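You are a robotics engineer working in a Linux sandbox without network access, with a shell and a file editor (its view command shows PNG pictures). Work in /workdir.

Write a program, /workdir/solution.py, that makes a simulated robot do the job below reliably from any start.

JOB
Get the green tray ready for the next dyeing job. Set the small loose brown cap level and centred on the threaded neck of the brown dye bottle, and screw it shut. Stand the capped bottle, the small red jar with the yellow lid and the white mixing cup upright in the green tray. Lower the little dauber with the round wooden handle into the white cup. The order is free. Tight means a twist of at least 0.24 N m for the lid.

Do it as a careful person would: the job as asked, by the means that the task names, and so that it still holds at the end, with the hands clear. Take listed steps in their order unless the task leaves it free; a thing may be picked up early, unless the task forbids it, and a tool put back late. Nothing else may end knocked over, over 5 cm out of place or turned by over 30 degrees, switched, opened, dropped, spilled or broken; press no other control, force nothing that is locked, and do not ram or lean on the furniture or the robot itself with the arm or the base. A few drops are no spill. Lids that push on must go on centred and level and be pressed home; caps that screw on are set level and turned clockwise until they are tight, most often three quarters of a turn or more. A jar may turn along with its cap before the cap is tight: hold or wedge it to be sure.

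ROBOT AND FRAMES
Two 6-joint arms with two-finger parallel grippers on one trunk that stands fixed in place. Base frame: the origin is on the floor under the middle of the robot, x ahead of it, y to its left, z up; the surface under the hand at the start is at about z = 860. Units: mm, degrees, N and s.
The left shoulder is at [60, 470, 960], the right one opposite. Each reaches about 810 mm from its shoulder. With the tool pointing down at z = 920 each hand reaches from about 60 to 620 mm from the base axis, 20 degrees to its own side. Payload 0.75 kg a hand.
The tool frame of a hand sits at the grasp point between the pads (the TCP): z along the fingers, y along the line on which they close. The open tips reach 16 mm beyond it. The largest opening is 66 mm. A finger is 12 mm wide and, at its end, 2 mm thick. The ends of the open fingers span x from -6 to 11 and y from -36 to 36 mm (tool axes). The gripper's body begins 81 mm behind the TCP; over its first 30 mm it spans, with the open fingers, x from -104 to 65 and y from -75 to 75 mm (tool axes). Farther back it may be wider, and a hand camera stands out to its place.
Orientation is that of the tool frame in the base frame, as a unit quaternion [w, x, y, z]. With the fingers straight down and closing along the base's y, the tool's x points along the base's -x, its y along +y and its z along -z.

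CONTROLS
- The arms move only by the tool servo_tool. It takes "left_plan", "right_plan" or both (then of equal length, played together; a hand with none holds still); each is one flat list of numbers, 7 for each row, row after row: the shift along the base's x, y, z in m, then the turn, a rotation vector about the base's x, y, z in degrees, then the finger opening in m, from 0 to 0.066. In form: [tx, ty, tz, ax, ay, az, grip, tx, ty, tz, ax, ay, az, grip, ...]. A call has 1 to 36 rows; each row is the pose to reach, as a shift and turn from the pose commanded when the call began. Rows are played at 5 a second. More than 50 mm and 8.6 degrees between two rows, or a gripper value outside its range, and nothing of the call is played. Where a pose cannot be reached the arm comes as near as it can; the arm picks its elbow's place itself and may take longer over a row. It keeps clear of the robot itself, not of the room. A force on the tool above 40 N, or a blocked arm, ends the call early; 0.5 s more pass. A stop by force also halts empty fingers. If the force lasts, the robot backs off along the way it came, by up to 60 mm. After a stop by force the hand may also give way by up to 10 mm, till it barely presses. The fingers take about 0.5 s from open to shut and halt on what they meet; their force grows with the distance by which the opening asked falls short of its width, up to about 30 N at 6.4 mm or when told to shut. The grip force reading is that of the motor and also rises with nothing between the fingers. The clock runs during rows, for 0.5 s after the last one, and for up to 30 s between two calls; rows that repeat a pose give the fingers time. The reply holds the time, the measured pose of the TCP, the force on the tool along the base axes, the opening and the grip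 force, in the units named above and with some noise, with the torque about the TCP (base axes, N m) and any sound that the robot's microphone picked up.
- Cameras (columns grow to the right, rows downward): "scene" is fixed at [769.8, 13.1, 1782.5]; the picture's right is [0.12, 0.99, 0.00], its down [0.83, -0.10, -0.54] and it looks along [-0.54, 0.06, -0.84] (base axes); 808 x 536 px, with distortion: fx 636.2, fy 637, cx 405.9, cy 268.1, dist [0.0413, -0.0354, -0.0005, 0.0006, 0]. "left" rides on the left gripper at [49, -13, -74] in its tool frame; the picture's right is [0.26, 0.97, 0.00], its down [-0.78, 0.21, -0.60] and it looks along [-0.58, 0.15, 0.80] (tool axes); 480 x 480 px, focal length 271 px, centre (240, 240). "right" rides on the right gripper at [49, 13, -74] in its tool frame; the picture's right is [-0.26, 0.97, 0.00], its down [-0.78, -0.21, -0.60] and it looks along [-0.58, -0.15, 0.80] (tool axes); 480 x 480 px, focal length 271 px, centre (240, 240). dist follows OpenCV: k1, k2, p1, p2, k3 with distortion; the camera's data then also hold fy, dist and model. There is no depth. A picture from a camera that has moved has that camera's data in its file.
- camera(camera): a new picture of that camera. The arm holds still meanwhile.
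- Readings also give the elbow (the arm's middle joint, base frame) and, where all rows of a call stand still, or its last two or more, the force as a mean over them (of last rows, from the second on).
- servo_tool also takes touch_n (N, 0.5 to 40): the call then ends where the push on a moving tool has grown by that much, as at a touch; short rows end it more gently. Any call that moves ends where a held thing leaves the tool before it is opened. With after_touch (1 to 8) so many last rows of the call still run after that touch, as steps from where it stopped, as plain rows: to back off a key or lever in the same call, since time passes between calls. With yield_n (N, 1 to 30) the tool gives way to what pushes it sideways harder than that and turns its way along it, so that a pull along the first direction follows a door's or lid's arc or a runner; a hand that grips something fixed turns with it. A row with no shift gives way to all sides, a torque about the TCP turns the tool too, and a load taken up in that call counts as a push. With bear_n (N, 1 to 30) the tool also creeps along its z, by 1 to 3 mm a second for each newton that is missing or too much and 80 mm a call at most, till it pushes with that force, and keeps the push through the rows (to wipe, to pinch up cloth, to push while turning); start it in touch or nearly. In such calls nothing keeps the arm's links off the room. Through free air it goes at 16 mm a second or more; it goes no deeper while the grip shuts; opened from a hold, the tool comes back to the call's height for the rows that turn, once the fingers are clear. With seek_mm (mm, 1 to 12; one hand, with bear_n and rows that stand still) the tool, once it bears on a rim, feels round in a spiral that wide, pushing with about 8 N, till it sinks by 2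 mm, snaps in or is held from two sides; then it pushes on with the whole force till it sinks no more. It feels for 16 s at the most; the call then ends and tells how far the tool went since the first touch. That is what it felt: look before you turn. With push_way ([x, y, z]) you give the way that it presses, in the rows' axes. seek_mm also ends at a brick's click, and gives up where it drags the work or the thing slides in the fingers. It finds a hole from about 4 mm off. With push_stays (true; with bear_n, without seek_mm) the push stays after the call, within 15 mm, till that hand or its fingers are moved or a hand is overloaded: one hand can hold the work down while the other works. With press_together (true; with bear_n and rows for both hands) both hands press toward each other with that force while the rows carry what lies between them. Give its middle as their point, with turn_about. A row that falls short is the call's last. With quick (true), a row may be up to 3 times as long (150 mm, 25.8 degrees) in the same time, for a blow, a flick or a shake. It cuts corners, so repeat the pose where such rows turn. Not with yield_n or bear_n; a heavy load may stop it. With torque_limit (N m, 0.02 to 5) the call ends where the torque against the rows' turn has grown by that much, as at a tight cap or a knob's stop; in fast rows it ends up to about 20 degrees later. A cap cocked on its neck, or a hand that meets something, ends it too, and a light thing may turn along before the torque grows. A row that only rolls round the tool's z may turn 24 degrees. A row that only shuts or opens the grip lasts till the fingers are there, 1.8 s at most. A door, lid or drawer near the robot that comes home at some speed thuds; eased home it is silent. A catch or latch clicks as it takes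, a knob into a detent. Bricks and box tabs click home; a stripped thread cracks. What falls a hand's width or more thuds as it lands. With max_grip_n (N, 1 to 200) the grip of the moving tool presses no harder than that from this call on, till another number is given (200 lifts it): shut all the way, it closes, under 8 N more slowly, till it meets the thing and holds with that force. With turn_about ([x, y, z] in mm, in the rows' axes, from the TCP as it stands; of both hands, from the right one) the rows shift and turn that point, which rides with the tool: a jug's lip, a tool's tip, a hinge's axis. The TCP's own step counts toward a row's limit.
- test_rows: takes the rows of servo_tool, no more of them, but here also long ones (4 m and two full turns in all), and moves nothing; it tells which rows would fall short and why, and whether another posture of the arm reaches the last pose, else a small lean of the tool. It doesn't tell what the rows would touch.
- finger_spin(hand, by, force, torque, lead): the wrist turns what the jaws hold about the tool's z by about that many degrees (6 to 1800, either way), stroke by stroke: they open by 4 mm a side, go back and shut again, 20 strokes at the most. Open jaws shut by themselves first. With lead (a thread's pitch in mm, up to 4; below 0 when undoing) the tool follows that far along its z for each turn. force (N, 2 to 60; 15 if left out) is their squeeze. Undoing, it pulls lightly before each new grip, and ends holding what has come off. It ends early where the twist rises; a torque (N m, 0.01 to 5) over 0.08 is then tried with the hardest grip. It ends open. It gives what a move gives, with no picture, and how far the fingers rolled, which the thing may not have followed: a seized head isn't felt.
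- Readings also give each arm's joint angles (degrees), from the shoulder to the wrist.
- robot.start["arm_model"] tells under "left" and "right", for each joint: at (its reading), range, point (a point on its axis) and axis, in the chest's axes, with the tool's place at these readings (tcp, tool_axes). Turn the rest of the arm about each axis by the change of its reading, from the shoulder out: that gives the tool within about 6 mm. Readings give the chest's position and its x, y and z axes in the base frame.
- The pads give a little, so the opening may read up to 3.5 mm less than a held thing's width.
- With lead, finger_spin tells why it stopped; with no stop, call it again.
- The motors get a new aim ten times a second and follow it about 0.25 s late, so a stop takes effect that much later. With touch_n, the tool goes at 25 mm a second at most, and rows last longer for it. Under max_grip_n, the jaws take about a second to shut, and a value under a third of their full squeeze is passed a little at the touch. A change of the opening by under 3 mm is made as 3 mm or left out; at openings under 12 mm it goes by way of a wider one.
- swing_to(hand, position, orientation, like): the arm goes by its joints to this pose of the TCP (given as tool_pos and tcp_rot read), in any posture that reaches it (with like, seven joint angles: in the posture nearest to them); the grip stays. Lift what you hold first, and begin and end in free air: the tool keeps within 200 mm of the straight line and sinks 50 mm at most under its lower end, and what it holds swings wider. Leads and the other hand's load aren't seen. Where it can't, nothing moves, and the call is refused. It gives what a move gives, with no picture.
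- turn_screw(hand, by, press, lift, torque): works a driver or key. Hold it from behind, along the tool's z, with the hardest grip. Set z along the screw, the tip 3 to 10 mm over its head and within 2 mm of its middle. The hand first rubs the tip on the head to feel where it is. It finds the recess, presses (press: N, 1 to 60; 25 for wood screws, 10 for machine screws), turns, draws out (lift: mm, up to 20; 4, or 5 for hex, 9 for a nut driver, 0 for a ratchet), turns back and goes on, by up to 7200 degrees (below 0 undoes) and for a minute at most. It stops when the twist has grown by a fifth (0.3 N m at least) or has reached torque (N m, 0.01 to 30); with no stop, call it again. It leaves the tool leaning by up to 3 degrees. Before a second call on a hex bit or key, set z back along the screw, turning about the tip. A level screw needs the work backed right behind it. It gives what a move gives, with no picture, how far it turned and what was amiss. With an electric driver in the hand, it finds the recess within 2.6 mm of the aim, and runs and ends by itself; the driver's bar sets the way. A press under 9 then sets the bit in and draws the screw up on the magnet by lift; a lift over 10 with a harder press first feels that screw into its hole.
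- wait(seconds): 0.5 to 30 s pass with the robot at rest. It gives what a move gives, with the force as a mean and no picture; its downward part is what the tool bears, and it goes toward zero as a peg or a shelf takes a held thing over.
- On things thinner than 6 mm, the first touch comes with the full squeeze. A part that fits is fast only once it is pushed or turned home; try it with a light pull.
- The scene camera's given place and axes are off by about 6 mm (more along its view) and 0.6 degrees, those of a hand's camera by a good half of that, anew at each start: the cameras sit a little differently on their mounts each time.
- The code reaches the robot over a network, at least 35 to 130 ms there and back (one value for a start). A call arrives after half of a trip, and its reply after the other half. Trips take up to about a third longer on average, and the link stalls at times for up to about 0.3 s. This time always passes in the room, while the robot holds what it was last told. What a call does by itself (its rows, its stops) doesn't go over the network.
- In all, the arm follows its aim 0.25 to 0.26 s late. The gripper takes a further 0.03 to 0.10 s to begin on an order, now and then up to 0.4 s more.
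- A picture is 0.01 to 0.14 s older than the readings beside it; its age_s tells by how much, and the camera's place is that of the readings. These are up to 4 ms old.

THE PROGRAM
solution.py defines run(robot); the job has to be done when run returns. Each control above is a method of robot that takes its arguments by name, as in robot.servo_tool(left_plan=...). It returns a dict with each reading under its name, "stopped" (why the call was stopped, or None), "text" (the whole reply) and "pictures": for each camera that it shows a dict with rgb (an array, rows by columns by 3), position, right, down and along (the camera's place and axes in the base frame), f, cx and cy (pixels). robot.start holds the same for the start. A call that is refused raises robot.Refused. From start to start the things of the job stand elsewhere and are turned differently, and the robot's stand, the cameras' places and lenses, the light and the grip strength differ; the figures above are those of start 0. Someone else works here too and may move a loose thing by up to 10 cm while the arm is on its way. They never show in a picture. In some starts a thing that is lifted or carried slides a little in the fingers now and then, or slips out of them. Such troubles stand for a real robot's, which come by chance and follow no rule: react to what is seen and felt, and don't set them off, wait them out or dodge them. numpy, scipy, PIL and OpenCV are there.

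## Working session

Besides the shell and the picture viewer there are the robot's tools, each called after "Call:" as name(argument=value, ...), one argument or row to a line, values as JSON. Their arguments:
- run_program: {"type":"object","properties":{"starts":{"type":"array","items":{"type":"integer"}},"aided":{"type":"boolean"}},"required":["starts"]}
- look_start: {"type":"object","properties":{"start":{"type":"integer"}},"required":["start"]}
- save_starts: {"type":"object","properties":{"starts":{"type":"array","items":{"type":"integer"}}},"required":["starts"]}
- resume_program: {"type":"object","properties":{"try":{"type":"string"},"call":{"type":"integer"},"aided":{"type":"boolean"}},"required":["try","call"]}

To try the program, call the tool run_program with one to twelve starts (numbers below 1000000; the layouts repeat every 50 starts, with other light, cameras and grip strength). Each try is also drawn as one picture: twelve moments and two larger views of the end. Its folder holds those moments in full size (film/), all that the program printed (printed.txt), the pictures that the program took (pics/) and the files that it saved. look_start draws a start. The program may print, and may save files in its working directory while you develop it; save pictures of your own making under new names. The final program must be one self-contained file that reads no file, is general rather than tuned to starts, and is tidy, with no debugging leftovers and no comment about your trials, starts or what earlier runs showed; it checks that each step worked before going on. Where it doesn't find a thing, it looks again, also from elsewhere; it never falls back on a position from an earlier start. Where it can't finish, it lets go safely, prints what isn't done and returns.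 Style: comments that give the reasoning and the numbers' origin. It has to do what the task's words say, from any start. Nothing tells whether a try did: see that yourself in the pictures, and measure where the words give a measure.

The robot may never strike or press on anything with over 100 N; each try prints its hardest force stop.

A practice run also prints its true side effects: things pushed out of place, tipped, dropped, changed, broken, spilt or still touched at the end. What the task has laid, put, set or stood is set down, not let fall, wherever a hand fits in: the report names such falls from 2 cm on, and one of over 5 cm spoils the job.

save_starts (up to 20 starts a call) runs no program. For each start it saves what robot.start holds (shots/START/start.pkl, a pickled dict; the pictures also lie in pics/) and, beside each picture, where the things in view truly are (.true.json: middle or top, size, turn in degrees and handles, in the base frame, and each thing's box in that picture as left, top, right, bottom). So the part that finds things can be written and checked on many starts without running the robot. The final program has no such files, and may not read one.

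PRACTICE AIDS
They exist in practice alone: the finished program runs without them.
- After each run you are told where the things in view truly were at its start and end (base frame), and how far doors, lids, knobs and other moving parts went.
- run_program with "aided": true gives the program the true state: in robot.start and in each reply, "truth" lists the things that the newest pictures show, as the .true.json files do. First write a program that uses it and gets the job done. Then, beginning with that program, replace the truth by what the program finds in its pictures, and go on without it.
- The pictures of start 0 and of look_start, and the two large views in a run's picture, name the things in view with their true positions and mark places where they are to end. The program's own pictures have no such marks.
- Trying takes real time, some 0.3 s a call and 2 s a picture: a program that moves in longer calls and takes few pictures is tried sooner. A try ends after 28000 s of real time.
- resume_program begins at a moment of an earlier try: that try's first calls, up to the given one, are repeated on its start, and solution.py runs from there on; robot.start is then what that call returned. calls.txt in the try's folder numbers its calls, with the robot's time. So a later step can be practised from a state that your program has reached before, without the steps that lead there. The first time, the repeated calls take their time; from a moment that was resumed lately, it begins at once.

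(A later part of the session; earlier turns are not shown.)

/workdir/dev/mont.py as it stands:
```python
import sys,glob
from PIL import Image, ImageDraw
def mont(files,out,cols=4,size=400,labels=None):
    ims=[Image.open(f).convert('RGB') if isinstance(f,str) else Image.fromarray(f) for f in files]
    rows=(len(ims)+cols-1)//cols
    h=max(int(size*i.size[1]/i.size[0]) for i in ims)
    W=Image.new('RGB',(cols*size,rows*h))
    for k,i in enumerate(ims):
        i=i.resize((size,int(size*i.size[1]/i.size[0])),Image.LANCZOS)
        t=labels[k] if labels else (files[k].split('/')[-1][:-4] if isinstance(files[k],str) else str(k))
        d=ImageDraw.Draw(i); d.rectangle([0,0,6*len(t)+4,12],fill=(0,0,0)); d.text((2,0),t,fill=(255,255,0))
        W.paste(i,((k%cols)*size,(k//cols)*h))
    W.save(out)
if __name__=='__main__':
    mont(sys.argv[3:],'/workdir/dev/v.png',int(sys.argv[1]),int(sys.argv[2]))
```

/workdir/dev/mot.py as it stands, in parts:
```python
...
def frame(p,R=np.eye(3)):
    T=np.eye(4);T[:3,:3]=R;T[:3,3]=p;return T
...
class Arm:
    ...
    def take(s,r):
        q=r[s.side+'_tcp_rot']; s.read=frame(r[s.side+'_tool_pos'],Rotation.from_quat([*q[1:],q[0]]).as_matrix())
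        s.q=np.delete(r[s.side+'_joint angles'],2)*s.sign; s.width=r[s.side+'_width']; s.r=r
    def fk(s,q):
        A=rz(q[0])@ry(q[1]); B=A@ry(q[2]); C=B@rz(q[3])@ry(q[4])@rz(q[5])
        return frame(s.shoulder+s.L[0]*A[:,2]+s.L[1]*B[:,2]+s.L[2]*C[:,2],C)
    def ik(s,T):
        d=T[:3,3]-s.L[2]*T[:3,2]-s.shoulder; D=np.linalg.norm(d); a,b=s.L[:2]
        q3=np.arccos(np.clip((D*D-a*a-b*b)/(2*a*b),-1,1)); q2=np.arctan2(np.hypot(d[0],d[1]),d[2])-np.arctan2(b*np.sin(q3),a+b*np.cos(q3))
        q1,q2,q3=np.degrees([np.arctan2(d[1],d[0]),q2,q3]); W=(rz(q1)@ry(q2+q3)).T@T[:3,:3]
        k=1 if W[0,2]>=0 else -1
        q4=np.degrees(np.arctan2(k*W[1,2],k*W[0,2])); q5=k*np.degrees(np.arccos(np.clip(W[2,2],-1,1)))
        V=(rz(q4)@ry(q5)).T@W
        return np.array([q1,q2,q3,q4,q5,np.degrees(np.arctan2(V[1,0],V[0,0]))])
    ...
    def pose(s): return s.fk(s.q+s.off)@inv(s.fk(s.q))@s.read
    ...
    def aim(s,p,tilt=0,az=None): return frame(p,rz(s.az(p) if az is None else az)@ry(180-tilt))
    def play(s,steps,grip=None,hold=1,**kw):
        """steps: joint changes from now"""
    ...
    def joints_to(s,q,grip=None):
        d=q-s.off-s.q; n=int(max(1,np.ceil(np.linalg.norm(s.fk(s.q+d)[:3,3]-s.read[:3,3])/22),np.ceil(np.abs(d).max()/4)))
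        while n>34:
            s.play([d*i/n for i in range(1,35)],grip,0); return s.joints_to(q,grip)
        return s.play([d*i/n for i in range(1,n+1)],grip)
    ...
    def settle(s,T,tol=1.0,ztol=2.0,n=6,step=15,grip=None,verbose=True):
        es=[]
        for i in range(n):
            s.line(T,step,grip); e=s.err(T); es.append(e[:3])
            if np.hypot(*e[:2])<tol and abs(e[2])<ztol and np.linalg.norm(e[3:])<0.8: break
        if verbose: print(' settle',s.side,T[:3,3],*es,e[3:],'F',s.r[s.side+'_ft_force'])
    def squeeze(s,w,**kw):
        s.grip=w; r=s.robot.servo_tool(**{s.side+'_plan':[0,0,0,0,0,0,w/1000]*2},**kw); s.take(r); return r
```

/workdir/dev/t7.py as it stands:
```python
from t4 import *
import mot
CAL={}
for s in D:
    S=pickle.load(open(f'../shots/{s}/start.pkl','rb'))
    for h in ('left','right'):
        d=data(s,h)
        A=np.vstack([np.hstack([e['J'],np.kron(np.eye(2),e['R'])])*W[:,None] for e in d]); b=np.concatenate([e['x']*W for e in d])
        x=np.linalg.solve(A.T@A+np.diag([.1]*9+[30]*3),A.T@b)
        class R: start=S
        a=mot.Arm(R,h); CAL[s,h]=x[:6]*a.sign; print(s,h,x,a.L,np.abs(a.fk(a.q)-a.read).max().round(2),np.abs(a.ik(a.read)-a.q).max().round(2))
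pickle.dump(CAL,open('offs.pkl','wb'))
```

Call:
run_program(
  starts=[7],
  aided=true,
)

```text
start 7: the program ran to its end; ended at 76 s after 76 calls; force stops 1, the hardest at 40 N; side effects: dye bottle is still touched; dye bottle/cap is still touched; picture: runs/005_start7/film.png
truly, at the start (base frame, mm): leather dye bottle middle [310.0, 148.0, 924.0], turned 47.0 degrees; finished work tray top [455.0, -48.0, 863.0], turned 90.0 degrees; shoe cream jar middle [370.0, 237.0, 890.0], turned 139.0 degrees; mixing cup middle [429.0, -241.0, 898.0], turned -67.0 degrees; polish dauber middle [300.0, -25.0, 895.0], turned -98.0 degrees; lid middle [310.0, 52.0, 868.0], turned 90.0 degrees; finished work tray middle [455.0, -48.0, 872.0], turned 90.0 degrees; open polish tin middle [580.0, 82.0, 867.0], turned -90.0 degrees; polish tin middle [570.0, -118.0, 872.0], turned -61.0 degrees; polish tin middle [570.0, -203.0, 872.0], turned -25.0 degrees; brush drawer middle [435.0, -253.0, 740.0], slid to 0.0 (shut 0.0, open 336.0); polish drawer middle [435.0, 216.0, 740.0], slid to 0.0 (shut 0.0, open 336.0)
truly, at the end (base frame, mm): leather dye bottle middle [311.0, 149.0, 930.0], turned 47.0 degrees; finished work tray top [455.0, -48.0, 863.0], turned 90.0 degrees; shoe cream jar middle [370.0, 237.0, 890.0], turned 139.0 degrees; mixing cup middle [429.0, -241.0, 898.0], turned -67.0 degrees; polish dauber middle [300.0, -25.0, 895.0], turned -98.0 degrees; lid middle [307.0, 148.0, 1002.0], turned 123.0 degrees; polish drawer middle [435.0, 216.0, 740.0], slid to 0.0 (shut 0.0, open 336.0); finished work tray middle [455.0, -48.0, 872.0], turned 90.0 degrees; open polish tin middle [580.0, 82.0, 867.0], turned -90.0 degrees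; polish tin middle [570.0, -118.0, 872.0], turned -61.0 degrees; button pack middle [720.0, 22.0, 863.0], turned -91.0 degrees; polish tin middle [570.0, -203.0, 872.0], turned -25.0 degrees; faded bag flap middle [700.0, 360.0, 862.0], turned -90.0 degrees
truly, parts that move: brush drawer slides from 0 (shut) to 336 (open) mm: 0 at the start, 0 to 0 on the way, 0 at the end; polish drawer slides from 0 (shut) to 336 (open) mm: 0 at the start, 0 to 0 on the way, 0 at the end; dye drawer slides from 0 (shut) to 336 (open) mm: 0 at the start, 0 to 0 on the way, 0 at the end; heel tip drawer slides from 0 (shut) to 336 (open) mm: 0 at the start, 0 to 0 on the way, 0 at the end
 879.] [-4.8  2.9  1.3] [-1.8 -2.5  1.3] [-2.4 -1.5 -0.1] [-2.6 -1.2 -0.1] [-1.8 -3.1  0.7] [-1.7 -2.2 -0.1] [-0.7  0.6  0.1] F [10.3, -19.1, 0.8]
  T [('leather', [310.0, 148.0, 924.0], 0, 47.0), ('lid', [310.0, 52.0, 868.0], 0, 90.0)]
w 28.6 12.8
  T [('leather', [310.0, 148.0, 924.0], 0, 47.0), ('lid', [308.0, 52.0, 868.0], 0, 91.0)]
 settle left [310.  52. 920.] [-2.2 -2.7 -4.8] [-0.3  0.9  0.1] F [-0.7, 1.5, -8.9]
  T [('leather', [310.0, 148.0, 924.0], 0, 47.0), ('lid', [307.0, 50.0, 904.0], 0, 91.0)]
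 settle left [ 310.   52. 1060.] [-1.3 -5.8 -1.5] [-0.3  1.2 -0.2] F [-14.6, 23.1, -12.4]
[ 308.7   46.2 1058.5]
  T [('leather', [310.0, 148.0, 924.0], 0, 47.0), ('lid', [308.0, 46.0, 1048.0], 1, 90.0)]
  T [('leather', [310.0, 148.0, 924.0], 0, 47.0), ('lid', [319.0, 53.0, 1040.0], 2, 92.0)]
  T [('leather', [310.0, 148.0, 924.0], 0, 47.0), ('lid', [319.0, 53.0, 1040.0], 2, 92.0)]
STOP stopped in row 7 (right hand): the force on the tool passed its limit at 40 N (the readings are from after the stop) (hand on the other arm); the commanded pose is now the measured one
 settle right [284.3  84.5 946.6] [ 33.6 -57.4  96.7] [ 36.3 -49.9  99. ] [ 2.9 -0.8 -8.6] [ 0.1 -0.2 -1.5] [ 0.1 -0.   0.1] F [3.1, 4.4, 6.5]
  T [('leather', [310.0, 148.0, 924.0], 0, 47.0), ('lid', [326.0, 65.0, 1026.0], 6, 90.0)]
 settle right [310. 148. 932.] [-2.   7.9  2. ] [-2.5  0.4 -4.4] [-2.4  0.1 -4.5] [-2.4  0.3 -4. ] [-2.7  0.5 -3.6] [-2.7  0.9 -2.8] [-0.5 -0.6  0.5] F [-1.4, 4.4, -8.9]
  T [('leather', [310.0, 148.0, 924.0], 0, 47.0), ('lid', [327.0, 65.0, 1027.0], 6, 90.0)]
w 47.0 32.3
  T [('leather', [307.0, 149.0, 925.0], 0, 48.0), ('lid', [327.0, 65.0, 1027.0], 6, 90.0)]
 settle left [ 310.  148. 1035.] [-17.7   1.5 -25.9] [-2.1 -2.9  3.3] [-2.1 -1.5 -3.9] [-2.1 -1.  -2.7] [-2.  -1.1 -2.2] [-1.5 -1.7 -0.8] [-0.3  0.6  0.3] F [-2.0, 0.4, -9.2]
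  T [('leather', [311.0, 148.0, 928.0], 1, 47.0), ('lid', [307.0, 146.0, 1023.0], 1, 123.0)]
  T [('leather', [311.0, 148.0, 929.0], 1, 47.0), ('lid', [307.0, 146.0, 1023.0], 1, 123.0)]
  T [('leather', [311.0, 148.0, 929.0], 1, 47.0), ('lid', [307.0, 146.0, 1023.0], 1, 123.0)]
 settle left [ 310.  148. 1013.] [-2.3 -0.5 -0.8] [-0.6 -2.5  0.4] [-1.4 -1.3 -0.6] [-1.5 -1.1 -0.5] [-1.7 -0.9 -0.4] [-2.4 -0.5 -0.1] [-0.3  0.6  0.3] F [12.3, -15.1, 5.4]
  T [('leather', [311.0, 149.0, 930.0], 1, 47.0), ('lid', [307.0, 148.0, 1002.0], 1, 123.0)]
  T [('leather', [311.0, 149.0, 930.0], 1, 47.0), ('lid', [307.0, 148.0, 1002.0], 1, 123.0)]
```

```bash
cd /workdir; sed -i 's/A=rz(q\[0\])@ry(q\[1\]); B=A@ry(q\[2\])/A=rz(q[0])@ry(q[1]+11.31); B=A@ry(q[2]-11.31)/; s/q1,q2,q3=np.degrees(\[np.arctan2(d\[1\],d\[0\]),q2,q3\]);/q1,q2,q3=np.degrees([np.arctan2(d[1],d[0]),q2,q3])+[0,-11.31,11.31];/' dev/mot.py; cd dev; python3 t7.py | cut -c1-8,140-; cd ..; ls runs/005_start7/pics/*.png | tr '\n' ' ' | sed 's#runs/005_start7/pics/##g'; python3 dev/mont.py 3 520 $(ls runs/005_start7/pics/*.png | grep -v 000_ | sed -n '12,13p;18,19p;21,25p')
```

```text
0 left [t64(199.70821214962575)] 0.61 0.22
0 right at64(199.70741097916203)] 0.42 0.07
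2 left [64(199.8128624488423)] 0.59 0.16
2 right oat64(199.80740727010095)] 0.63 0.11
3 left [at64(199.71572296642026)] 0.38 0.16
3 right at64(199.7193280581527)] 0.52 0.09
7 left [t64(199.71747544969625)] 0.55 0.27
7 right oat64(199.7126435656992)] 0.41 0.12
000_left.png 000_right.png 000_scene.png 003_right.png 006_right.png 008_right.png 010_right.png 013_right.png 017_left.png 019_left.png 021_left.png 023_left.png 026_left.png 034_left.png 042_left.png 045_left.png 047_left.png 049_left.png 052_right.png 053_scene.png 059_right.png 067_right.png 069_right.png 078_left.png 079_right.png 080_scene.png 088_left.png 089_right.png 
```

View /workdir/dev/v.png

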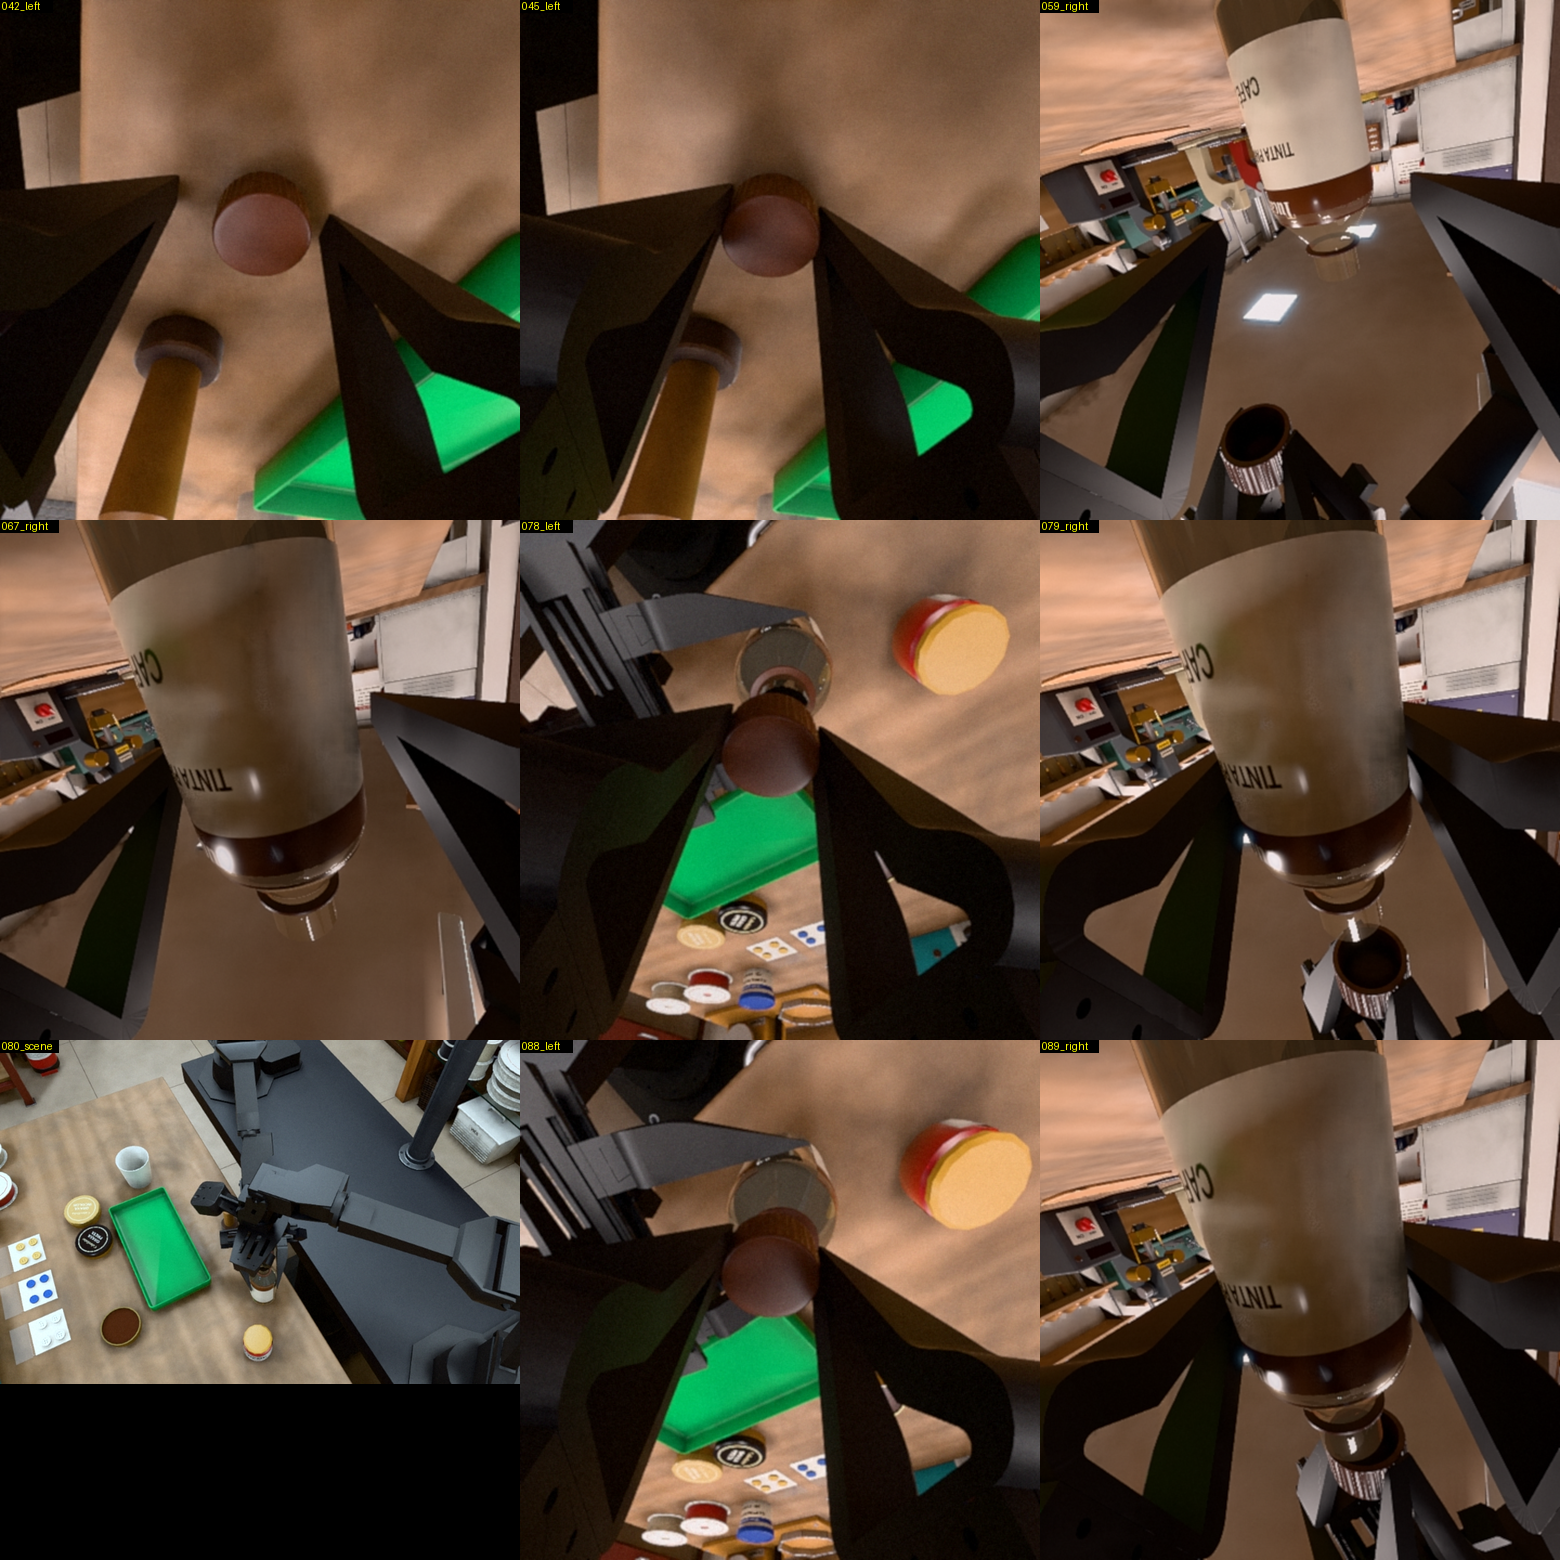

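```bash
cd /workdir; cat > solution.py <<'E'
import sys; sys.path.insert(0,'/workdir/dev')
from mot import *
def run(robot):
    C=pickle.load(open('/workdir/dev/offs.pkl','rb'))
    L,R=Arm(robot,'left'),Arm(robot,'right'); L.off=C[7,'left']; R.off=C[7,'right']
    def tr(cam,names=('lid','leather dye bottle')):
        c=robot.camera(camera=cam)
        print('  T',[(t['name'][:3],t['centre'],t['tilt'],t['yaw']) for t in c['truth'] if t['name'] in names],L.pose[:3,3])
    cap=np.array([310,52,860.]); bot=np.array([310,148,860.]); up=np.array([0,0,1.])
    R.joints_to(R.ik(R.aim([200,-250,1100])))
    az=L.az(cap)-25
    L.joints_to(L.ik(L.aim(cap+up*150,0,az)))
    L.settle(L.aim(cap+up*70,0,az),grip=50)
    L.settle(L.aim(cap+up*19,0,az),step=10); tr('left')
    L.squeeze(0,max_grip_n=15); print('w',L.width,L.r['left_grasp_force']); tr('left')
    L.settle(L.aim(cap+up*170,0,az),n=1)
    L.settle(L.aim([330,330,1080]),n=1); tr('left')
    H=R.aim(bot+up*72,78)
    pre=H.copy(); pre[:3,3]-=H[:3,2]*70
    hi=pre.copy(); hi[2,3]+=100
    R.joints_to(R.ik(hi))
    R.settle(pre); R.settle(H)
    R.squeeze(0); print('w',R.width,R.r['right_grasp_force']); tr('right')
    R.play([np.array([0,0.2,0,0,0,0])]); print(R.pose[:3,3],R.slack)
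    L.settle(L.aim(bot+up*200)); tr('left')
    L.settle(L.aim(bot+up*153),tol=0.6); tr('left'); tr('right')
    for z in (147,143,139,135,131,127):
        L.settle(L.aim(bot+up*z),n=1); tr('right')
    print(L.slack)
E
```

```text
(no output)
```

Call:
run_program(
  starts=[7],
  aided=true,
)

```text
start 7: the program ran to its end; ended at 73 s after 58 calls; force stops 0; side effects: dye bottle is still touched; dye bottle/cap is still touched; picture: runs/006_start7/film.png
truly, at the start (base frame, mm): leather dye bottle middle [310.0, 148.0, 924.0], turned 47.0 degrees; finished work tray top [455.0, -48.0, 863.0], turned 90.0 degrees; shoe cream jar middle [370.0, 237.0, 890.0], turned 139.0 degrees; mixing cup middle [429.0, -241.0, 898.0], turned -67.0 degrees; polish dauber middle [300.0, -25.0, 895.0], turned -98.0 degrees; lid middle [310.0, 52.0, 868.0], turned 90.0 degrees; finished work tray middle [455.0, -48.0, 872.0], turned 90.0 degrees; open polish tin middle [580.0, 82.0, 867.0], turned -90.0 degrees; polish tin middle [570.0, -118.0, 872.0], turned -61.0 degrees; polish tin middle [570.0, -203.0, 872.0], turned -25.0 degrees; brush drawer middle [435.0, -253.0, 740.0], slid to 0.0 (shut 0.0, open 336.0); polish drawer middle [435.0, 216.0, 740.0], slid to 0.0 (shut 0.0, open 336.0)
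truly, at the end (base frame, mm): leather dye bottle middle [310.0, 147.0, 924.0], turned 46.0 degrees; finished work tray top [455.0, -48.0, 863.0], turned 90.0 degrees; shoe cream jar middle [370.0, 237.0, 890.0], turned 139.0 degrees; mixing cup middle [429.0, -241.0, 898.0], turned -67.0 degrees; polish dauber middle [300.0, -25.0, 895.0], turned -98.0 degrees; lid middle [310.0, 146.0, 987.0], turned 130.0 degrees; polish drawer middle [435.0, 216.0, 740.0], slid to 0.0 (shut 0.0, open 336.0); finished work tray middle [455.0, -48.0, 872.0], turned 90.0 degrees; open polish tin middle [580.0, 82.0, 867.0], turned -90.0 degrees; polish tin middle [570.0, -118.0, 872.0], turned -61.0 degrees; button pack middle [720.0, 22.0, 863.0], turned -91.0 degrees; polish tin middle [570.0, -203.0, 872.0], turned -25.0 degrees; faded bag flap middle [700.0, 360.0, 862.0], turned -90.0 degrees
truly, parts that move: brush drawer slides from 0 (shut) to 336 (open) mm: 0 at the start, 0 to 0 on the way, 0 at the end; polish drawer slides from 0 (shut) to 336 (open) mm: 0 at the start, 0 to 0 on the way, 0 at the end; dye drawer slides from 0 (shut) to 336 (open) mm: 0 at the start, 0 to 0 on the way, 0 at the end; heel tip drawer slides from 0 (shut) to 336 (open) mm: 0 at the start, 0 to 0 on the way, 0 at the end
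4] [-0.4 -0.3  0.3] F [13.1, -7.2, 5.2]
  T [('lea', [310.0, 148.0, 924.0], 0, 47.0), ('lid', [330.0, 331.0, 1075.0], 1, 147.0)] [ 330.1  331.3 1086.4]
 settle right [284.3  84.5 946.6] [-1.4 -3.1 -3.8] [-0.2  1.  -0. ] [-0.4  0.2 -1.8] [-0.3  0.2  0.2] F [7.0, 14.5, -5.2]
 settle right [310. 148. 932.] [ 0.1 -0.5 -3.7] [-1.1  1.5 -1.1] [-0.1  0.  -3.5] [ 0.4 -0.4 -3.2] [ 0.1 -0.4 -3.1] [-0.7 -0.  -2.8] [-0.5 -0.4  0.3] F [6.2, 14.4, -5.6]
w 47.0 32.5
  T [('lea', [311.0, 147.0, 924.0], 1, 47.0), ('lid', [328.0, 332.0, 1075.0], 1, 147.0)] [ 330.1  331.3 1086.4]
[308.6 147.6 929.5] [ 0.1  1.1  0.5  0.  -0.1  0.6]
 settle left [ 310.  148. 1060.] [-0.1  0.9 -4.8] [-1.6 -2.1  1. ] [-0.5 -1.4 -0. ] [-0.6 -0.9 -1.2] [-0.7 -0.8 -1.2] [-0.8 -0.7 -1.2] [ 0.1  0.2 -0.2] F [9.9, -12.5, 5.2]
  T [('lea', [311.0, 147.0, 924.0], 0, 47.0), ('lid', [309.0, 147.0, 1048.0], 1, 122.0)] [ 309.2  147.3 1058.8]
 settle left [ 310.  148. 1013.] [-1.2  1.1 -1.5] [-1.7 -1.8  2.7] [-1.  -1.9  0.3] [-1.2 -1.7  0.3] [-1.2 -1.7  0.6] [-1.2 -1.6  0.8] [-0.3  0.1 -0.3] F [7.9, -10.4, 0.8]
  T [('lea', [311.0, 147.0, 924.0], 0, 47.0), ('lid', [309.0, 146.0, 1003.0], 1, 122.0)] [ 308.8  146.4 1013.8]
  T [('lea', [311.0, 147.0, 924.0], 0, 47.0), ('lid', [309.0, 146.0, 1003.0], 1, 122.0)] [ 308.8  146.4 1013.8]
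 settle left [ 310.  148. 1007.] [-1.3 -1.5  2.3] [-0.3 -0.2 -0.3] F [2.6, -1.8, 6.6]
  T [('lea', [311.0, 147.0, 924.0], 0, 47.0), ('lid', [309.0, 146.0, 999.0], 1, 122.0)] [ 308.7  146.5 1009.3]
 settle left [ 310.  148. 1003.] [-0.9 -1.3  4. ] [-0.1 -0.1 -0. ] F [0.3, -0.3, 9.4]
  T [('lea', [311.0, 147.0, 924.0], 0, 47.0), ('lid', [309.0, 146.0, 996.0], 1, 122.0)] [ 309.1  146.7 1007. ]
 settle left [310. 148. 999.] [-0.6 -2.2  6.7] [-0.4 -0.4  0.1] F [5.5, -8.7, 19.5]
  T [('lea', [311.0, 147.0, 924.0], 0, 46.0), ('lid', [309.0, 146.0, 996.0], 3, 123.0)] [ 309.4  145.8 1005.7]
 settle left [310. 148. 995.] [-0.7 -2.6  7.6] [-0.8 -0.7 -0. ] F [6.6, -9.9, 19.0]
  T [('lea', [311.0, 147.0, 924.0], 0, 47.0), ('lid', [308.0, 146.0, 994.0], 9, 124.0)] [ 309.3  145.4 1002.6]
 settle left [310. 148. 991.] [-0.1 -1.2  5.2] [-0.4 -0.6 -0.1] F [2.1, -1.2, 9.4]
  T [('lea', [310.0, 147.0, 924.0], 0, 47.0), ('lid', [309.0, 147.0, 989.0], 12, 125.0)] [309.9 146.8 996.2]
 settle left [310. 148. 987.] [-0.3 -1.2  4.6] [-0.5 -0.3  0.2] F [7.1, -6.0, 16.2]
  T [('lea', [310.0, 147.0, 924.0], 1, 46.0), ('lid', [310.0, 146.0, 987.0], 1, 130.0)] [309.7 146.8 991.6]
[ 0.2  1.4  1.  -0.2 -0.6  0.3]
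```

```bash
cd /workdir; head -12 runs/006_start7/printed.txt; tail -16 runs/006_start7/calls.txt | tr '\n' ';'
```

```text
 settle left [310.  52. 930.] [-0.4  0.9 -3.1] [ 0.2  1.1 -4.4] [ 0.8 -1.  -0.1] [-0.3  0.9 -5.8] [ 0.2 -0.5 -1.4] [-0.4  0.8 -6.1] [-0.3  1.   0.3] F [11.7, -19.5, 0.2]
 settle left [310.  52. 879.] [-0.9  1.4 -0.1] [ 1.7 -1.8 -0.2] [ 0.5  0.  -0.3] [ 0.5 -0.1 -0.3] [-0.6  0.6  0.1] F [-9.6, 16.5, -1.3]
  T [('lea', [310.0, 148.0, 924.0], 0, 47.0), ('lid', [310.0, 52.0, 868.0], 0, 90.0)] [310.5  51.9 878.7]
w 28.8 12.5
  T [('lea', [310.0, 148.0, 924.0], 0, 47.0), ('lid', [309.0, 52.0, 868.0], 0, 90.0)] [310.1  52.  878.7]
 settle left [ 310.   52. 1030.] [ 3.4 -3.7 -0.8] [-0.8  0.4  0.3] F [-12.1, 21.3, -9.7]
 settle left [ 330.  330. 1080.] [0.1 1.3 6.4] [-0.4 -0.3  0.3] F [13.1, -7.2, 5.2]
  T [('lea', [310.0, 148.0, 924.0], 0, 47.0), ('lid', [330.0, 331.0, 1075.0], 1, 147.0)] [ 330.1  331.3 1086.4]
 settle right [284.3  84.5 946.6] [-1.4 -3.1 -3.8] [-0.2  1.  -0. ] [-0.4  0.2 -1.8] [-0.3  0.2  0.2] F [7.0, 14.5, -5.2]
 settle right [310. 148. 932.] [ 0.1 -0.5 -3.7] [-1.1  1.5 -1.1] [-0.1  0.  -3.5] [ 0.4 -0.4 -3.2] [ 0.1 -0.4 -3.1] [-0.7 -0.  -2.8] [-0.5 -0.4  0.3] F [6.2, 14.4, -5.6]
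w 47.0 32.5
  T [('lea', [311.0, 147.0, 924.0], 1, 47.0), ('lid', [328.0, 332.0, 1075.0], 1, 147.0)] [ 330.1  331.3 1086.4]
43 64.8 s servo_tool;44 65.8 s servo_tool;45 65.9 s camera;46 66.0 s camera;47 67.0 s servo_tool;48 67.1 s camera;49 68.1 s servo_tool;50 68.2 s camera;51 69.2 s servo_tool;52 69.2 s camera;53 70.2 s servo_tool;54 70.3 s camera;55 71.3 s servo_tool;56 71.4 s camera;57 72.9 s servo_tool;58 73.0 s camera;
```

```bash
cd /workdir; cat > solution.py <<'E'
import sys; sys.path.insert(0,'/workdir/dev')
from mot import *
def run(robot):
    C=pickle.load(open('/workdir/dev/offs.pkl','rb'))
    L,R=Arm(robot,'left'),Arm(robot,'right'); L.off=C[7,'left']; R.off=C[7,'right']
    def tr(cam,names=('lid','leather dye bottle')):
        c=robot.camera(camera=cam)
        print('  T',[(t['name'][:3],t['centre'],t['tilt'],t['yaw']) for t in c['truth'] if t['name'] in names],L.pose[:3,3])
    for by,tq in ((120,0.15),(120,0.15),(240,0.15),(360,0.15),(180,0.3),(90,0.4)):
        r=robot.finger_spin(hand='left',by=by,force=15,torque=tq,lead=3); L.take(r)
        print([l for l in r['text'].split('\n') if not l.startswith(('right','chest','left_joint','left_elbow','left_tcp','left_tool'))]); tr('right')
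    tr('left')
E
```

```text
(no output)
```

Call:
resume_program(
  try="006_start7",
  call=57,
  aided=true,
)

```text
start 7: the program ran to its end; ended at 122 s after 13 calls; force stops 0; side effects: dye bottle is still touched; picture: runs/007_start7/film.png
truly, at the start (base frame, mm): leather dye bottle middle [310.0, 148.0, 924.0], turned 47.0 degrees; finished work tray top [455.0, -48.0, 863.0], turned 90.0 degrees; shoe cream jar middle [370.0, 237.0, 890.0], turned 139.0 degrees; mixing cup middle [429.0, -241.0, 898.0], turned -67.0 degrees; polish dauber middle [300.0, -25.0, 895.0], turned -98.0 degrees; lid middle [310.0, 52.0, 868.0], turned 90.0 degrees; finished work tray middle [455.0, -48.0, 872.0], turned 90.0 degrees; open polish tin middle [580.0, 82.0, 867.0], turned -90.0 degrees; polish tin middle [570.0, -118.0, 872.0], turned -61.0 degrees; polish tin middle [570.0, -203.0, 872.0], turned -25.0 degrees; brush drawer middle [435.0, -253.0, 740.0], slid to 0.0 (shut 0.0, open 336.0); polish drawer middle [435.0, 216.0, 740.0], slid to 0.0 (shut 0.0, open 336.0)
truly, at the end (base frame, mm): leather dye bottle middle [310.0, 147.0, 924.0], turned 46.0 degrees; finished work tray top [455.0, -48.0, 863.0], turned 90.0 degrees; shoe cream jar middle [370.0, 237.0, 890.0], turned 139.0 degrees; mixing cup middle [429.0, -241.0, 898.0], turned -67.0 degrees; polish dauber middle [300.0, -25.0, 895.0], turned -98.0 degrees; lid middle [310.0, 147.0, 985.0], turned -20.0 degrees; finished work tray middle [455.0, -48.0, 872.0], turned 90.0 degrees; open polish tin middle [580.0, 82.0, 867.0], turned -90.0 degrees; polish tin middle [570.0, -118.0, 872.0], turned -61.0 degrees; button pack middle [720.0, 22.0, 863.0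], turned -91.0 degrees; polish tin middle [570.0, -203.0, 872.0], turned -25.0 degrees; faded bag flap middle [700.0, 360.0, 862.0], turned -90.0 degrees
truly, parts that move: brush drawer slides from 0 (shut) to 336 (open) mm: 0 at the start, 0 to 0 on the way, 0 at the end; polish drawer slides from 0 (shut) to 336 (open) mm: 0 at the start, 0 to 0 on the way, 0 at the end; dye drawer slides from 0 (shut) to 336 (open) mm: 0 at the start, 0 to 0 on the way, 0 at the end; heel tip drawer slides from 0 (shut) to 336 (open) mm: 0 at the start, 0 to 0 on the way, 0 at the end
['time_s: 80.4', 'left_ft_force: [0.4, -0.4, 5.0]', 'left_mean force: [1.45, -0.85, 5.94]', 'left_moment: [0.19, -0.01, -0.06]', 'left_width: 44.1', 'left_grasp_force: 0.0', 'fingers rolled: 120.0', 'strokes: 2']
  T [('lea', [310.0, 147.0, 924.0], 0, 46.0), ('lid', [310.0, 147.0, 985.0], 0, 10.0)] [307.4 146.2 988.4]
['time_s: 110.5', 'left_ft_force: [-6.2, 8.7, -7.4]', 'left_moment: [-0.35, -0.27, -0.01]', 'left_width: 65.9', 'left_grasp_force: 0.0', 'stopped: the force on the tool changed by as much as was asked; the commanded pose is now the measured one', 'fingers rolled: 30.0', 'strokes: 1']
  T [('lea', [310.0, 147.0, 924.0], 0, 46.0), ('lid', [310.0, 147.0, 985.0], 0, -20.0)] [ 307.   148.9 1019.6]
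['time_s: 115.7', 'left_ft_force: [-3.7, 3.4, -5.6]', 'left_mean force: [-4.08, 3.71, -4.87]', 'left_moment: [-0.26, -0.36, 0.01]', 'left_width: 0.0', 'left_grasp_force: 19.4', 'fingers rolled: 0.0', 'strokes: 0', 'stopped: the jaws are shut, and hold nothing']
  T [('lea', [310.0, 147.0, 924.0], 0, 46.0), ('lid', [310.0, 147.0, 985.0], 0, -20.0)] [ 307.   147.6 1021. ]
['time_s: 117.9', 'left_ft_force: [-2.8, 3.1, -3.0]', 'left_mean force: [-3.68, 3.31, -4.52]', 'left_moment: [-0.21, -0.3, 0.0]', 'left_width: 0.0', 'left_grasp_force: 18.9', 'fingers rolled: 0.0', 'strokes: 0', 'stopped: the jaws are shut, and hold nothing']
  T [('lea', [310.0, 147.0, 924.0], 0, 46.0), ('lid', [310.0, 147.0, 985.0], 0, -20.0)] [ 307.1  147.6 1021.3]
['time_s: 120.1', 'left_ft_force: [-3.6, 1.3, -3.5]', 'left_mean force: [-2.73, 2.46, -3.78]', 'left_moment: [-0.18, -0.21, 0.02]', 'left_width: 0.0', 'left_grasp_force: 19.4', 'fingers rolled: 0.0', 'strokes: 0', 'stopped: the jaws are shut, and hold nothing']
  T [('lea', [310.0, 147.0, 924.0], 0, 46.0), ('lid', [310.0, 147.0, 985.0], 0, -20.0)] [ 307.1  147.7 1021.7]
['time_s: 122.2', 'left_ft_force: [-2.2, 2.0, -3.2]', 'left_mean force: [-1.9, 1.79, -2.7]', 'left_moment: [-0.14, -0.22, 0.04]', 'left_width: 0.0', 'left_grasp_force: 18.6', 'fingers rolled: 0.0', 'strokes: 0', 'stopped: the jaws are shut, and hold nothing']
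  T [('lea', [310.0, 147.0, 924.0], 0, 46.0), ('lid', [310.0, 147.0, 985.0], 0, -20.0)] [ 307.2  147.7 1022. ]
  T [('lea', [310.0, 147.0, 924.0], 0, 46.0), ('lid', [310.0, 147.0, 985.0], 0, -20.0)] [ 307.2  147.7 1022. ]
```

```bash
cd /workdir; cat runs/007*/printed.txt
```

```text
['time_s: 80.4', 'left_ft_force: [0.4, -0.4, 5.0]', 'left_mean force: [1.45, -0.85, 5.94]', 'left_moment: [0.19, -0.01, -0.06]', 'left_width: 44.1', 'left_grasp_force: 0.0', 'fingers rolled: 120.0', 'strokes: 2']
  T [('lea', [310.0, 147.0, 924.0], 0, 46.0), ('lid', [310.0, 147.0, 985.0], 0, 10.0)] [307.4 146.2 988.4]
['time_s: 110.5', 'left_ft_force: [-6.2, 8.7, -7.4]', 'left_moment: [-0.35, -0.27, -0.01]', 'left_width: 65.9', 'left_grasp_force: 0.0', 'stopped: the force on the tool changed by as much as was asked; the commanded pose is now the measured one', 'fingers rolled: 30.0', 'strokes: 1']
  T [('lea', [310.0, 147.0, 924.0], 0, 46.0), ('lid', [310.0, 147.0, 985.0], 0, -20.0)] [ 307.   148.9 1019.6]
['time_s: 115.7', 'left_ft_force: [-3.7, 3.4, -5.6]', 'left_mean force: [-4.08, 3.71, -4.87]', 'left_moment: [-0.26, -0.36, 0.01]', 'left_width: 0.0', 'left_grasp_force: 19.4', 'fingers rolled: 0.0', 'strokes: 0', 'stopped: the jaws are shut, and hold nothing']
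  T [('lea', [310.0, 147.0, 924.0], 0, 46.0), ('lid', [310.0, 147.0, 985.0], 0, -20.0)] [ 307.   147.6 1021. ]
['time_s: 117.9', 'left_ft_force: [-2.8, 3.1, -3.0]', 'left_mean force: [-3.68, 3.31, -4.52]', 'left_moment: [-0.21, -0.3, 0.0]', 'left_width: 0.0', 'left_grasp_force: 18.9', 'fingers rolled: 0.0', 'strokes: 0', 'stopped: the jaws are shut, and hold nothing']
  T [('lea', [310.0, 147.0, 924.0], 0, 46.0), ('lid', [310.0, 147.0, 985.0], 0, -20.0)] [ 307.1  147.6 1021.3]
['time_s: 120.1', 'left_ft_force: [-3.6, 1.3, -3.5]', 'left_mean force: [-2.73, 2.46, -3.78]', 'left_moment: [-0.18, -0.21, 0.02]', 'left_width: 0.0', 'left_grasp_force: 19.4', 'fingers rolled: 0.0', 'strokes: 0', 'stopped: the jaws are shut, and hold nothing']
  T [('lea', [310.0, 147.0, 924.0], 0, 46.0), ('lid', [310.0, 147.0, 985.0], 0, -20.0)] [ 307.1  147.7 1021.7]
['time_s: 122.2', 'left_ft_force: [-2.2, 2.0, -3.2]', 'left_mean force: [-1.9, 1.79, -2.7]', 'left_moment: [-0.14, -0.22, 0.04]', 'left_width: 0.0', 'left_grasp_force: 18.6', 'fingers rolled: 0.0', 'strokes: 0', 'stopped: the jaws are shut, and hold nothing']
  T [('lea', [310.0, 147.0, 924.0], 0, 46.0), ('lid', [310.0, 147.0, 985.0], 0, -20.0)] [ 307.2  147.7 1022. ]
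  T [('lea', [310.0, 147.0, 924.0], 0, 46.0), ('lid', [310.0, 147.0, 985.0], 0, -20.0)] [ 307.2  147.7 1022. ]
```

```bash
cd /workdir; cat > solution.py <<'E'
import sys; sys.path.insert(0,'/workdir/dev')
from mot import *
np.set_printoptions(precision=2)
def run(robot):
    C=pickle.load(open('/workdir/dev/offs.pkl','rb'))
    L,R=Arm(robot,'left'),Arm(robot,'right'); L.off=C[7,'left']; R.off=C[7,'right']
    def tr(cam,names=('lid','leather dye bottle')):
        c=robot.camera(camera=cam)
        print('  T',[(t['centre'],t['tilt'],t['yaw']) for t in c['truth'] if t['name'] in names],L.pose[:3,3].round(1),L.q[5],L.r['left_moment'],L.r['left_ft_force'],L.width,L.r.get('stopped'),[l for l in L.r['text'].split('\n') if 'sound' in l or 'hear' in l])
    def roll(a,**kw):
        n=int(np.ceil(abs(a)/10)); rows=[]
        ax=L.read[:3,2]
        for i in list(range(1,n+1))+[n,n]: rows+=[0,0,0,*(ax*a*i/n),L.grip/1000]
        L.take(robot.servo_tool(left_plan=[float(x) for x in rows],**kw))
    L.squeeze(44); tr('right')
    roll(-120); tr('right')
    L.slack[:]=0
    L.settle(frame([310,147,993],L.pose[:3,:3]),tol=0.7,ztol=1)
    L.squeeze(0,max_grip_n=200); tr('right')
    for k in range(9): roll(30,torque_limit=0.5); tr('right')
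    L.squeeze(44); roll(-270); L.settle(frame([310,147,991],L.pose[:3,:3]),tol=0.7,ztol=1);L.squeeze(0); tr('right')
    for k in range(9):
        roll(20,torque_limit=0.5); tr('right')
        if L.r['stopped']: break
E
```

```text
(no output)
```

Call:
resume_program(
  try="006_start7",
  call=57,
  aided=true,
)

```text
start 7: the program ran to its end; ended at 115 s after 38 calls; force stops 0; side effects: dye bottle is still touched; dye bottle/cap is still touched; picture: runs/008_start7/film.png
truly, at the start (base frame, mm): leather dye bottle middle [310.0, 148.0, 924.0], turned 47.0 degrees; finished work tray top [455.0, -48.0, 863.0], turned 90.0 degrees; shoe cream jar middle [370.0, 237.0, 890.0], turned 139.0 degrees; mixing cup middle [429.0, -241.0, 898.0], turned -67.0 degrees; polish dauber middle [300.0, -25.0, 895.0], turned -98.0 degrees; lid middle [310.0, 52.0, 868.0], turned 90.0 degrees; finished work tray middle [455.0, -48.0, 872.0], turned 90.0 degrees; open polish tin middle [580.0, 82.0, 867.0], turned -90.0 degrees; polish tin middle [570.0, -118.0, 872.0], turned -61.0 degrees; polish tin middle [570.0, -203.0, 872.0], turned -25.0 degrees; brush drawer middle [435.0, -253.0, 740.0], slid to 0.0 (shut 0.0, open 336.0); polish drawer middle [435.0, 216.0, 740.0], slid to 0.0 (shut 0.0, open 336.0)
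truly, at the end (base frame, mm): leather dye bottle middle [309.0, 147.0, 925.0], turned 44.0 degrees; finished work tray top [455.0, -48.0, 863.0], turned 90.0 degrees; shoe cream jar middle [370.0, 237.0, 890.0], turned 139.0 degrees; mixing cup middle [429.0, -241.0, 898.0], turned -67.0 degrees; polish dauber middle [300.0, -25.0, 895.0], turned -98.0 degrees; lid middle [311.0, 151.0, 984.0], turned -142.0 degrees; polish drawer middle [435.0, 216.0, 740.0], slid to 0.0 (shut 0.0, open 336.0); finished work tray middle [455.0, -48.0, 872.0], turned 90.0 degrees; open polish tin middle [580.0, 82.0, 867.0], turned -90.0 degrees; polish tin middle [570.0, -118.0, 872.0], turned -61.0 degrees; button pack middle [720.0, 22.0, 863.0], turned -91.0 degrees; polish tin middle [570.0, -203.0, 872.0], turned -25.0 degrees; faded bag flap middle [700.0, 360.0, 862.0], turned -90.0 degrees
truly, parts that move: brush drawer slides from 0 (shut) to 336 (open) mm: 0 at the start, 0 to 0 on the way, 0 at the end; polish drawer slides from 0 (shut) to 336 (open) mm: 0 at the start, 0 to 0 on the way, 0 at the end
6.0), ([310.0, 147.0, 987.0], 0, 130.0)] [309.7 147.1 991.7] 0.2 [-0.11, -0.15, 0.01] [-2.3, 1.6, -2.1] 44.1 None []
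  T [([310.0, 147.0, 924.0], 0, 46.0), ([310.0, 147.0, 987.0], 0, 130.0)] [307.3 146.8 985.4] -119.8 [-0.12, -0.05, -0.02] [-2.0, 4.1, 0.0] 44.1 None []
 settle left [310. 147. 993.] [-1.01  0.19 -2.25] [ 0.38  0.39 -0.04] [ 0.23 -0.13  0.18] F [-10.0, 11.7, -6.1]
  T [([310.0, 147.0, 924.0], 0, 46.0), ([310.0, 147.0, 987.0], 0, 130.0)] [310.5 147.4 993.1] -119.6 [-0.01, -0.06, 0.0] [-2.9, 2.4, -0.4] 28.3 None []
  T [([310.0, 147.0, 924.0], 0, 46.0), ([310.0, 147.0, 986.0], 0, 100.0)] [310.7 147.4 992.6] -89.9 [0.06, -0.02, 0.07] [-4.4, 5.8, -0.4] 28.3 None []
  T [([309.0, 147.0, 924.0], 0, 46.0), ([309.0, 148.0, 986.0], 0, 70.0)] [310.8 147.7 991.9] -59.8 [-0.36, -0.3, 0.08] [-9.1, 11.9, -4.1] 28.3 None []
  T [([309.0, 148.0, 924.0], 1, 46.0), ([309.0, 148.0, 986.0], 1, 40.0)] [310.7 147.9 991.8] -29.3 [-0.17, -0.5, 0.02] [-8.7, 9.9, -1.5] 28.3 None []
  T [([309.0, 148.0, 924.0], 1, 46.0), ([309.0, 149.0, 986.0], 1, 10.0)] [310.5 148.1 991.6] 0.9 [-0.23, -0.51, 0.09] [-8.6, 9.4, -2.4] 28.3 None []
  T [([309.0, 148.0, 925.0], 2, 46.0), ([310.0, 149.0, 985.0], 2, -20.0)] [311.  148.2 991.4] 31.3 [-0.37, -0.52, 0.11] [-9.7, 11.6, -3.6] 28.3 None []
  T [([309.0, 148.0, 925.0], 2, 46.0), ([311.0, 149.0, 985.0], 3, -50.0)] [311.2 148.2 991.4] 61.6 [-0.43, -0.63, 0.12] [-9.3, 12.2, -3.4] 28.3 None []
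  T [([309.0, 148.0, 925.0], 2, 45.0), ([311.0, 149.0, 985.0], 2, -80.0)] [311.3 148.4 991.2] 92.0 [-0.45, -0.63, 0.11] [-11.8, 11.7, -4.5] 28.3 None []
  T [([309.0, 148.0, 925.0], 2, 46.0), ([311.0, 149.0, 984.0], 2, -110.0)] [311.  148.8 990.9] 122.3 [-0.34, -0.5, 0.09] [-11.8, 13.5, -5.0] 28.3 None []
  T [([310.0, 148.0, 925.0], 3, 45.0), ([312.0, 150.0, 984.0], 3, -138.0)] [312.  150.2 990.8] 151.1 [-0.12, -0.4, 0.57] [-11.8, 12.7, -3.4] 28.3 None []
 settle left [310. 147. 991.] [-1.73  2.98 -7.14] [-2.53  2.19 -5.52] [-1.85  1.19 -3.42] [-1.75  1.19 -2.91] [-2.96  1.21 -2.15] [-0.06  1.28 -1.99] [ 0.39 -0.16  0.38] F [4.0, -4.0, -3.7]
  T [([309.0, 148.0, 925.0], 3, 45.0), ([310.0, 150.0, 984.0], 3, -138.0)] [310.3 148.1 989.2] -116.6 [-0.13, 0.02, 0.02] [0.4, -1.1, -2.9] 27.9 None []
  T [([309.0, 147.0, 925.0], 4, 44.0), ([311.0, 151.0, 984.0], 4, -142.0)] [308.8 145.7 989.9] -103.3 [-0.16, 0.2, -0.55] [1.8, -1.8, 0.1] 27.5 stopped in row 3 (left hand): the torque grew by the amount asked; the commanded pose is now the measured one []
```

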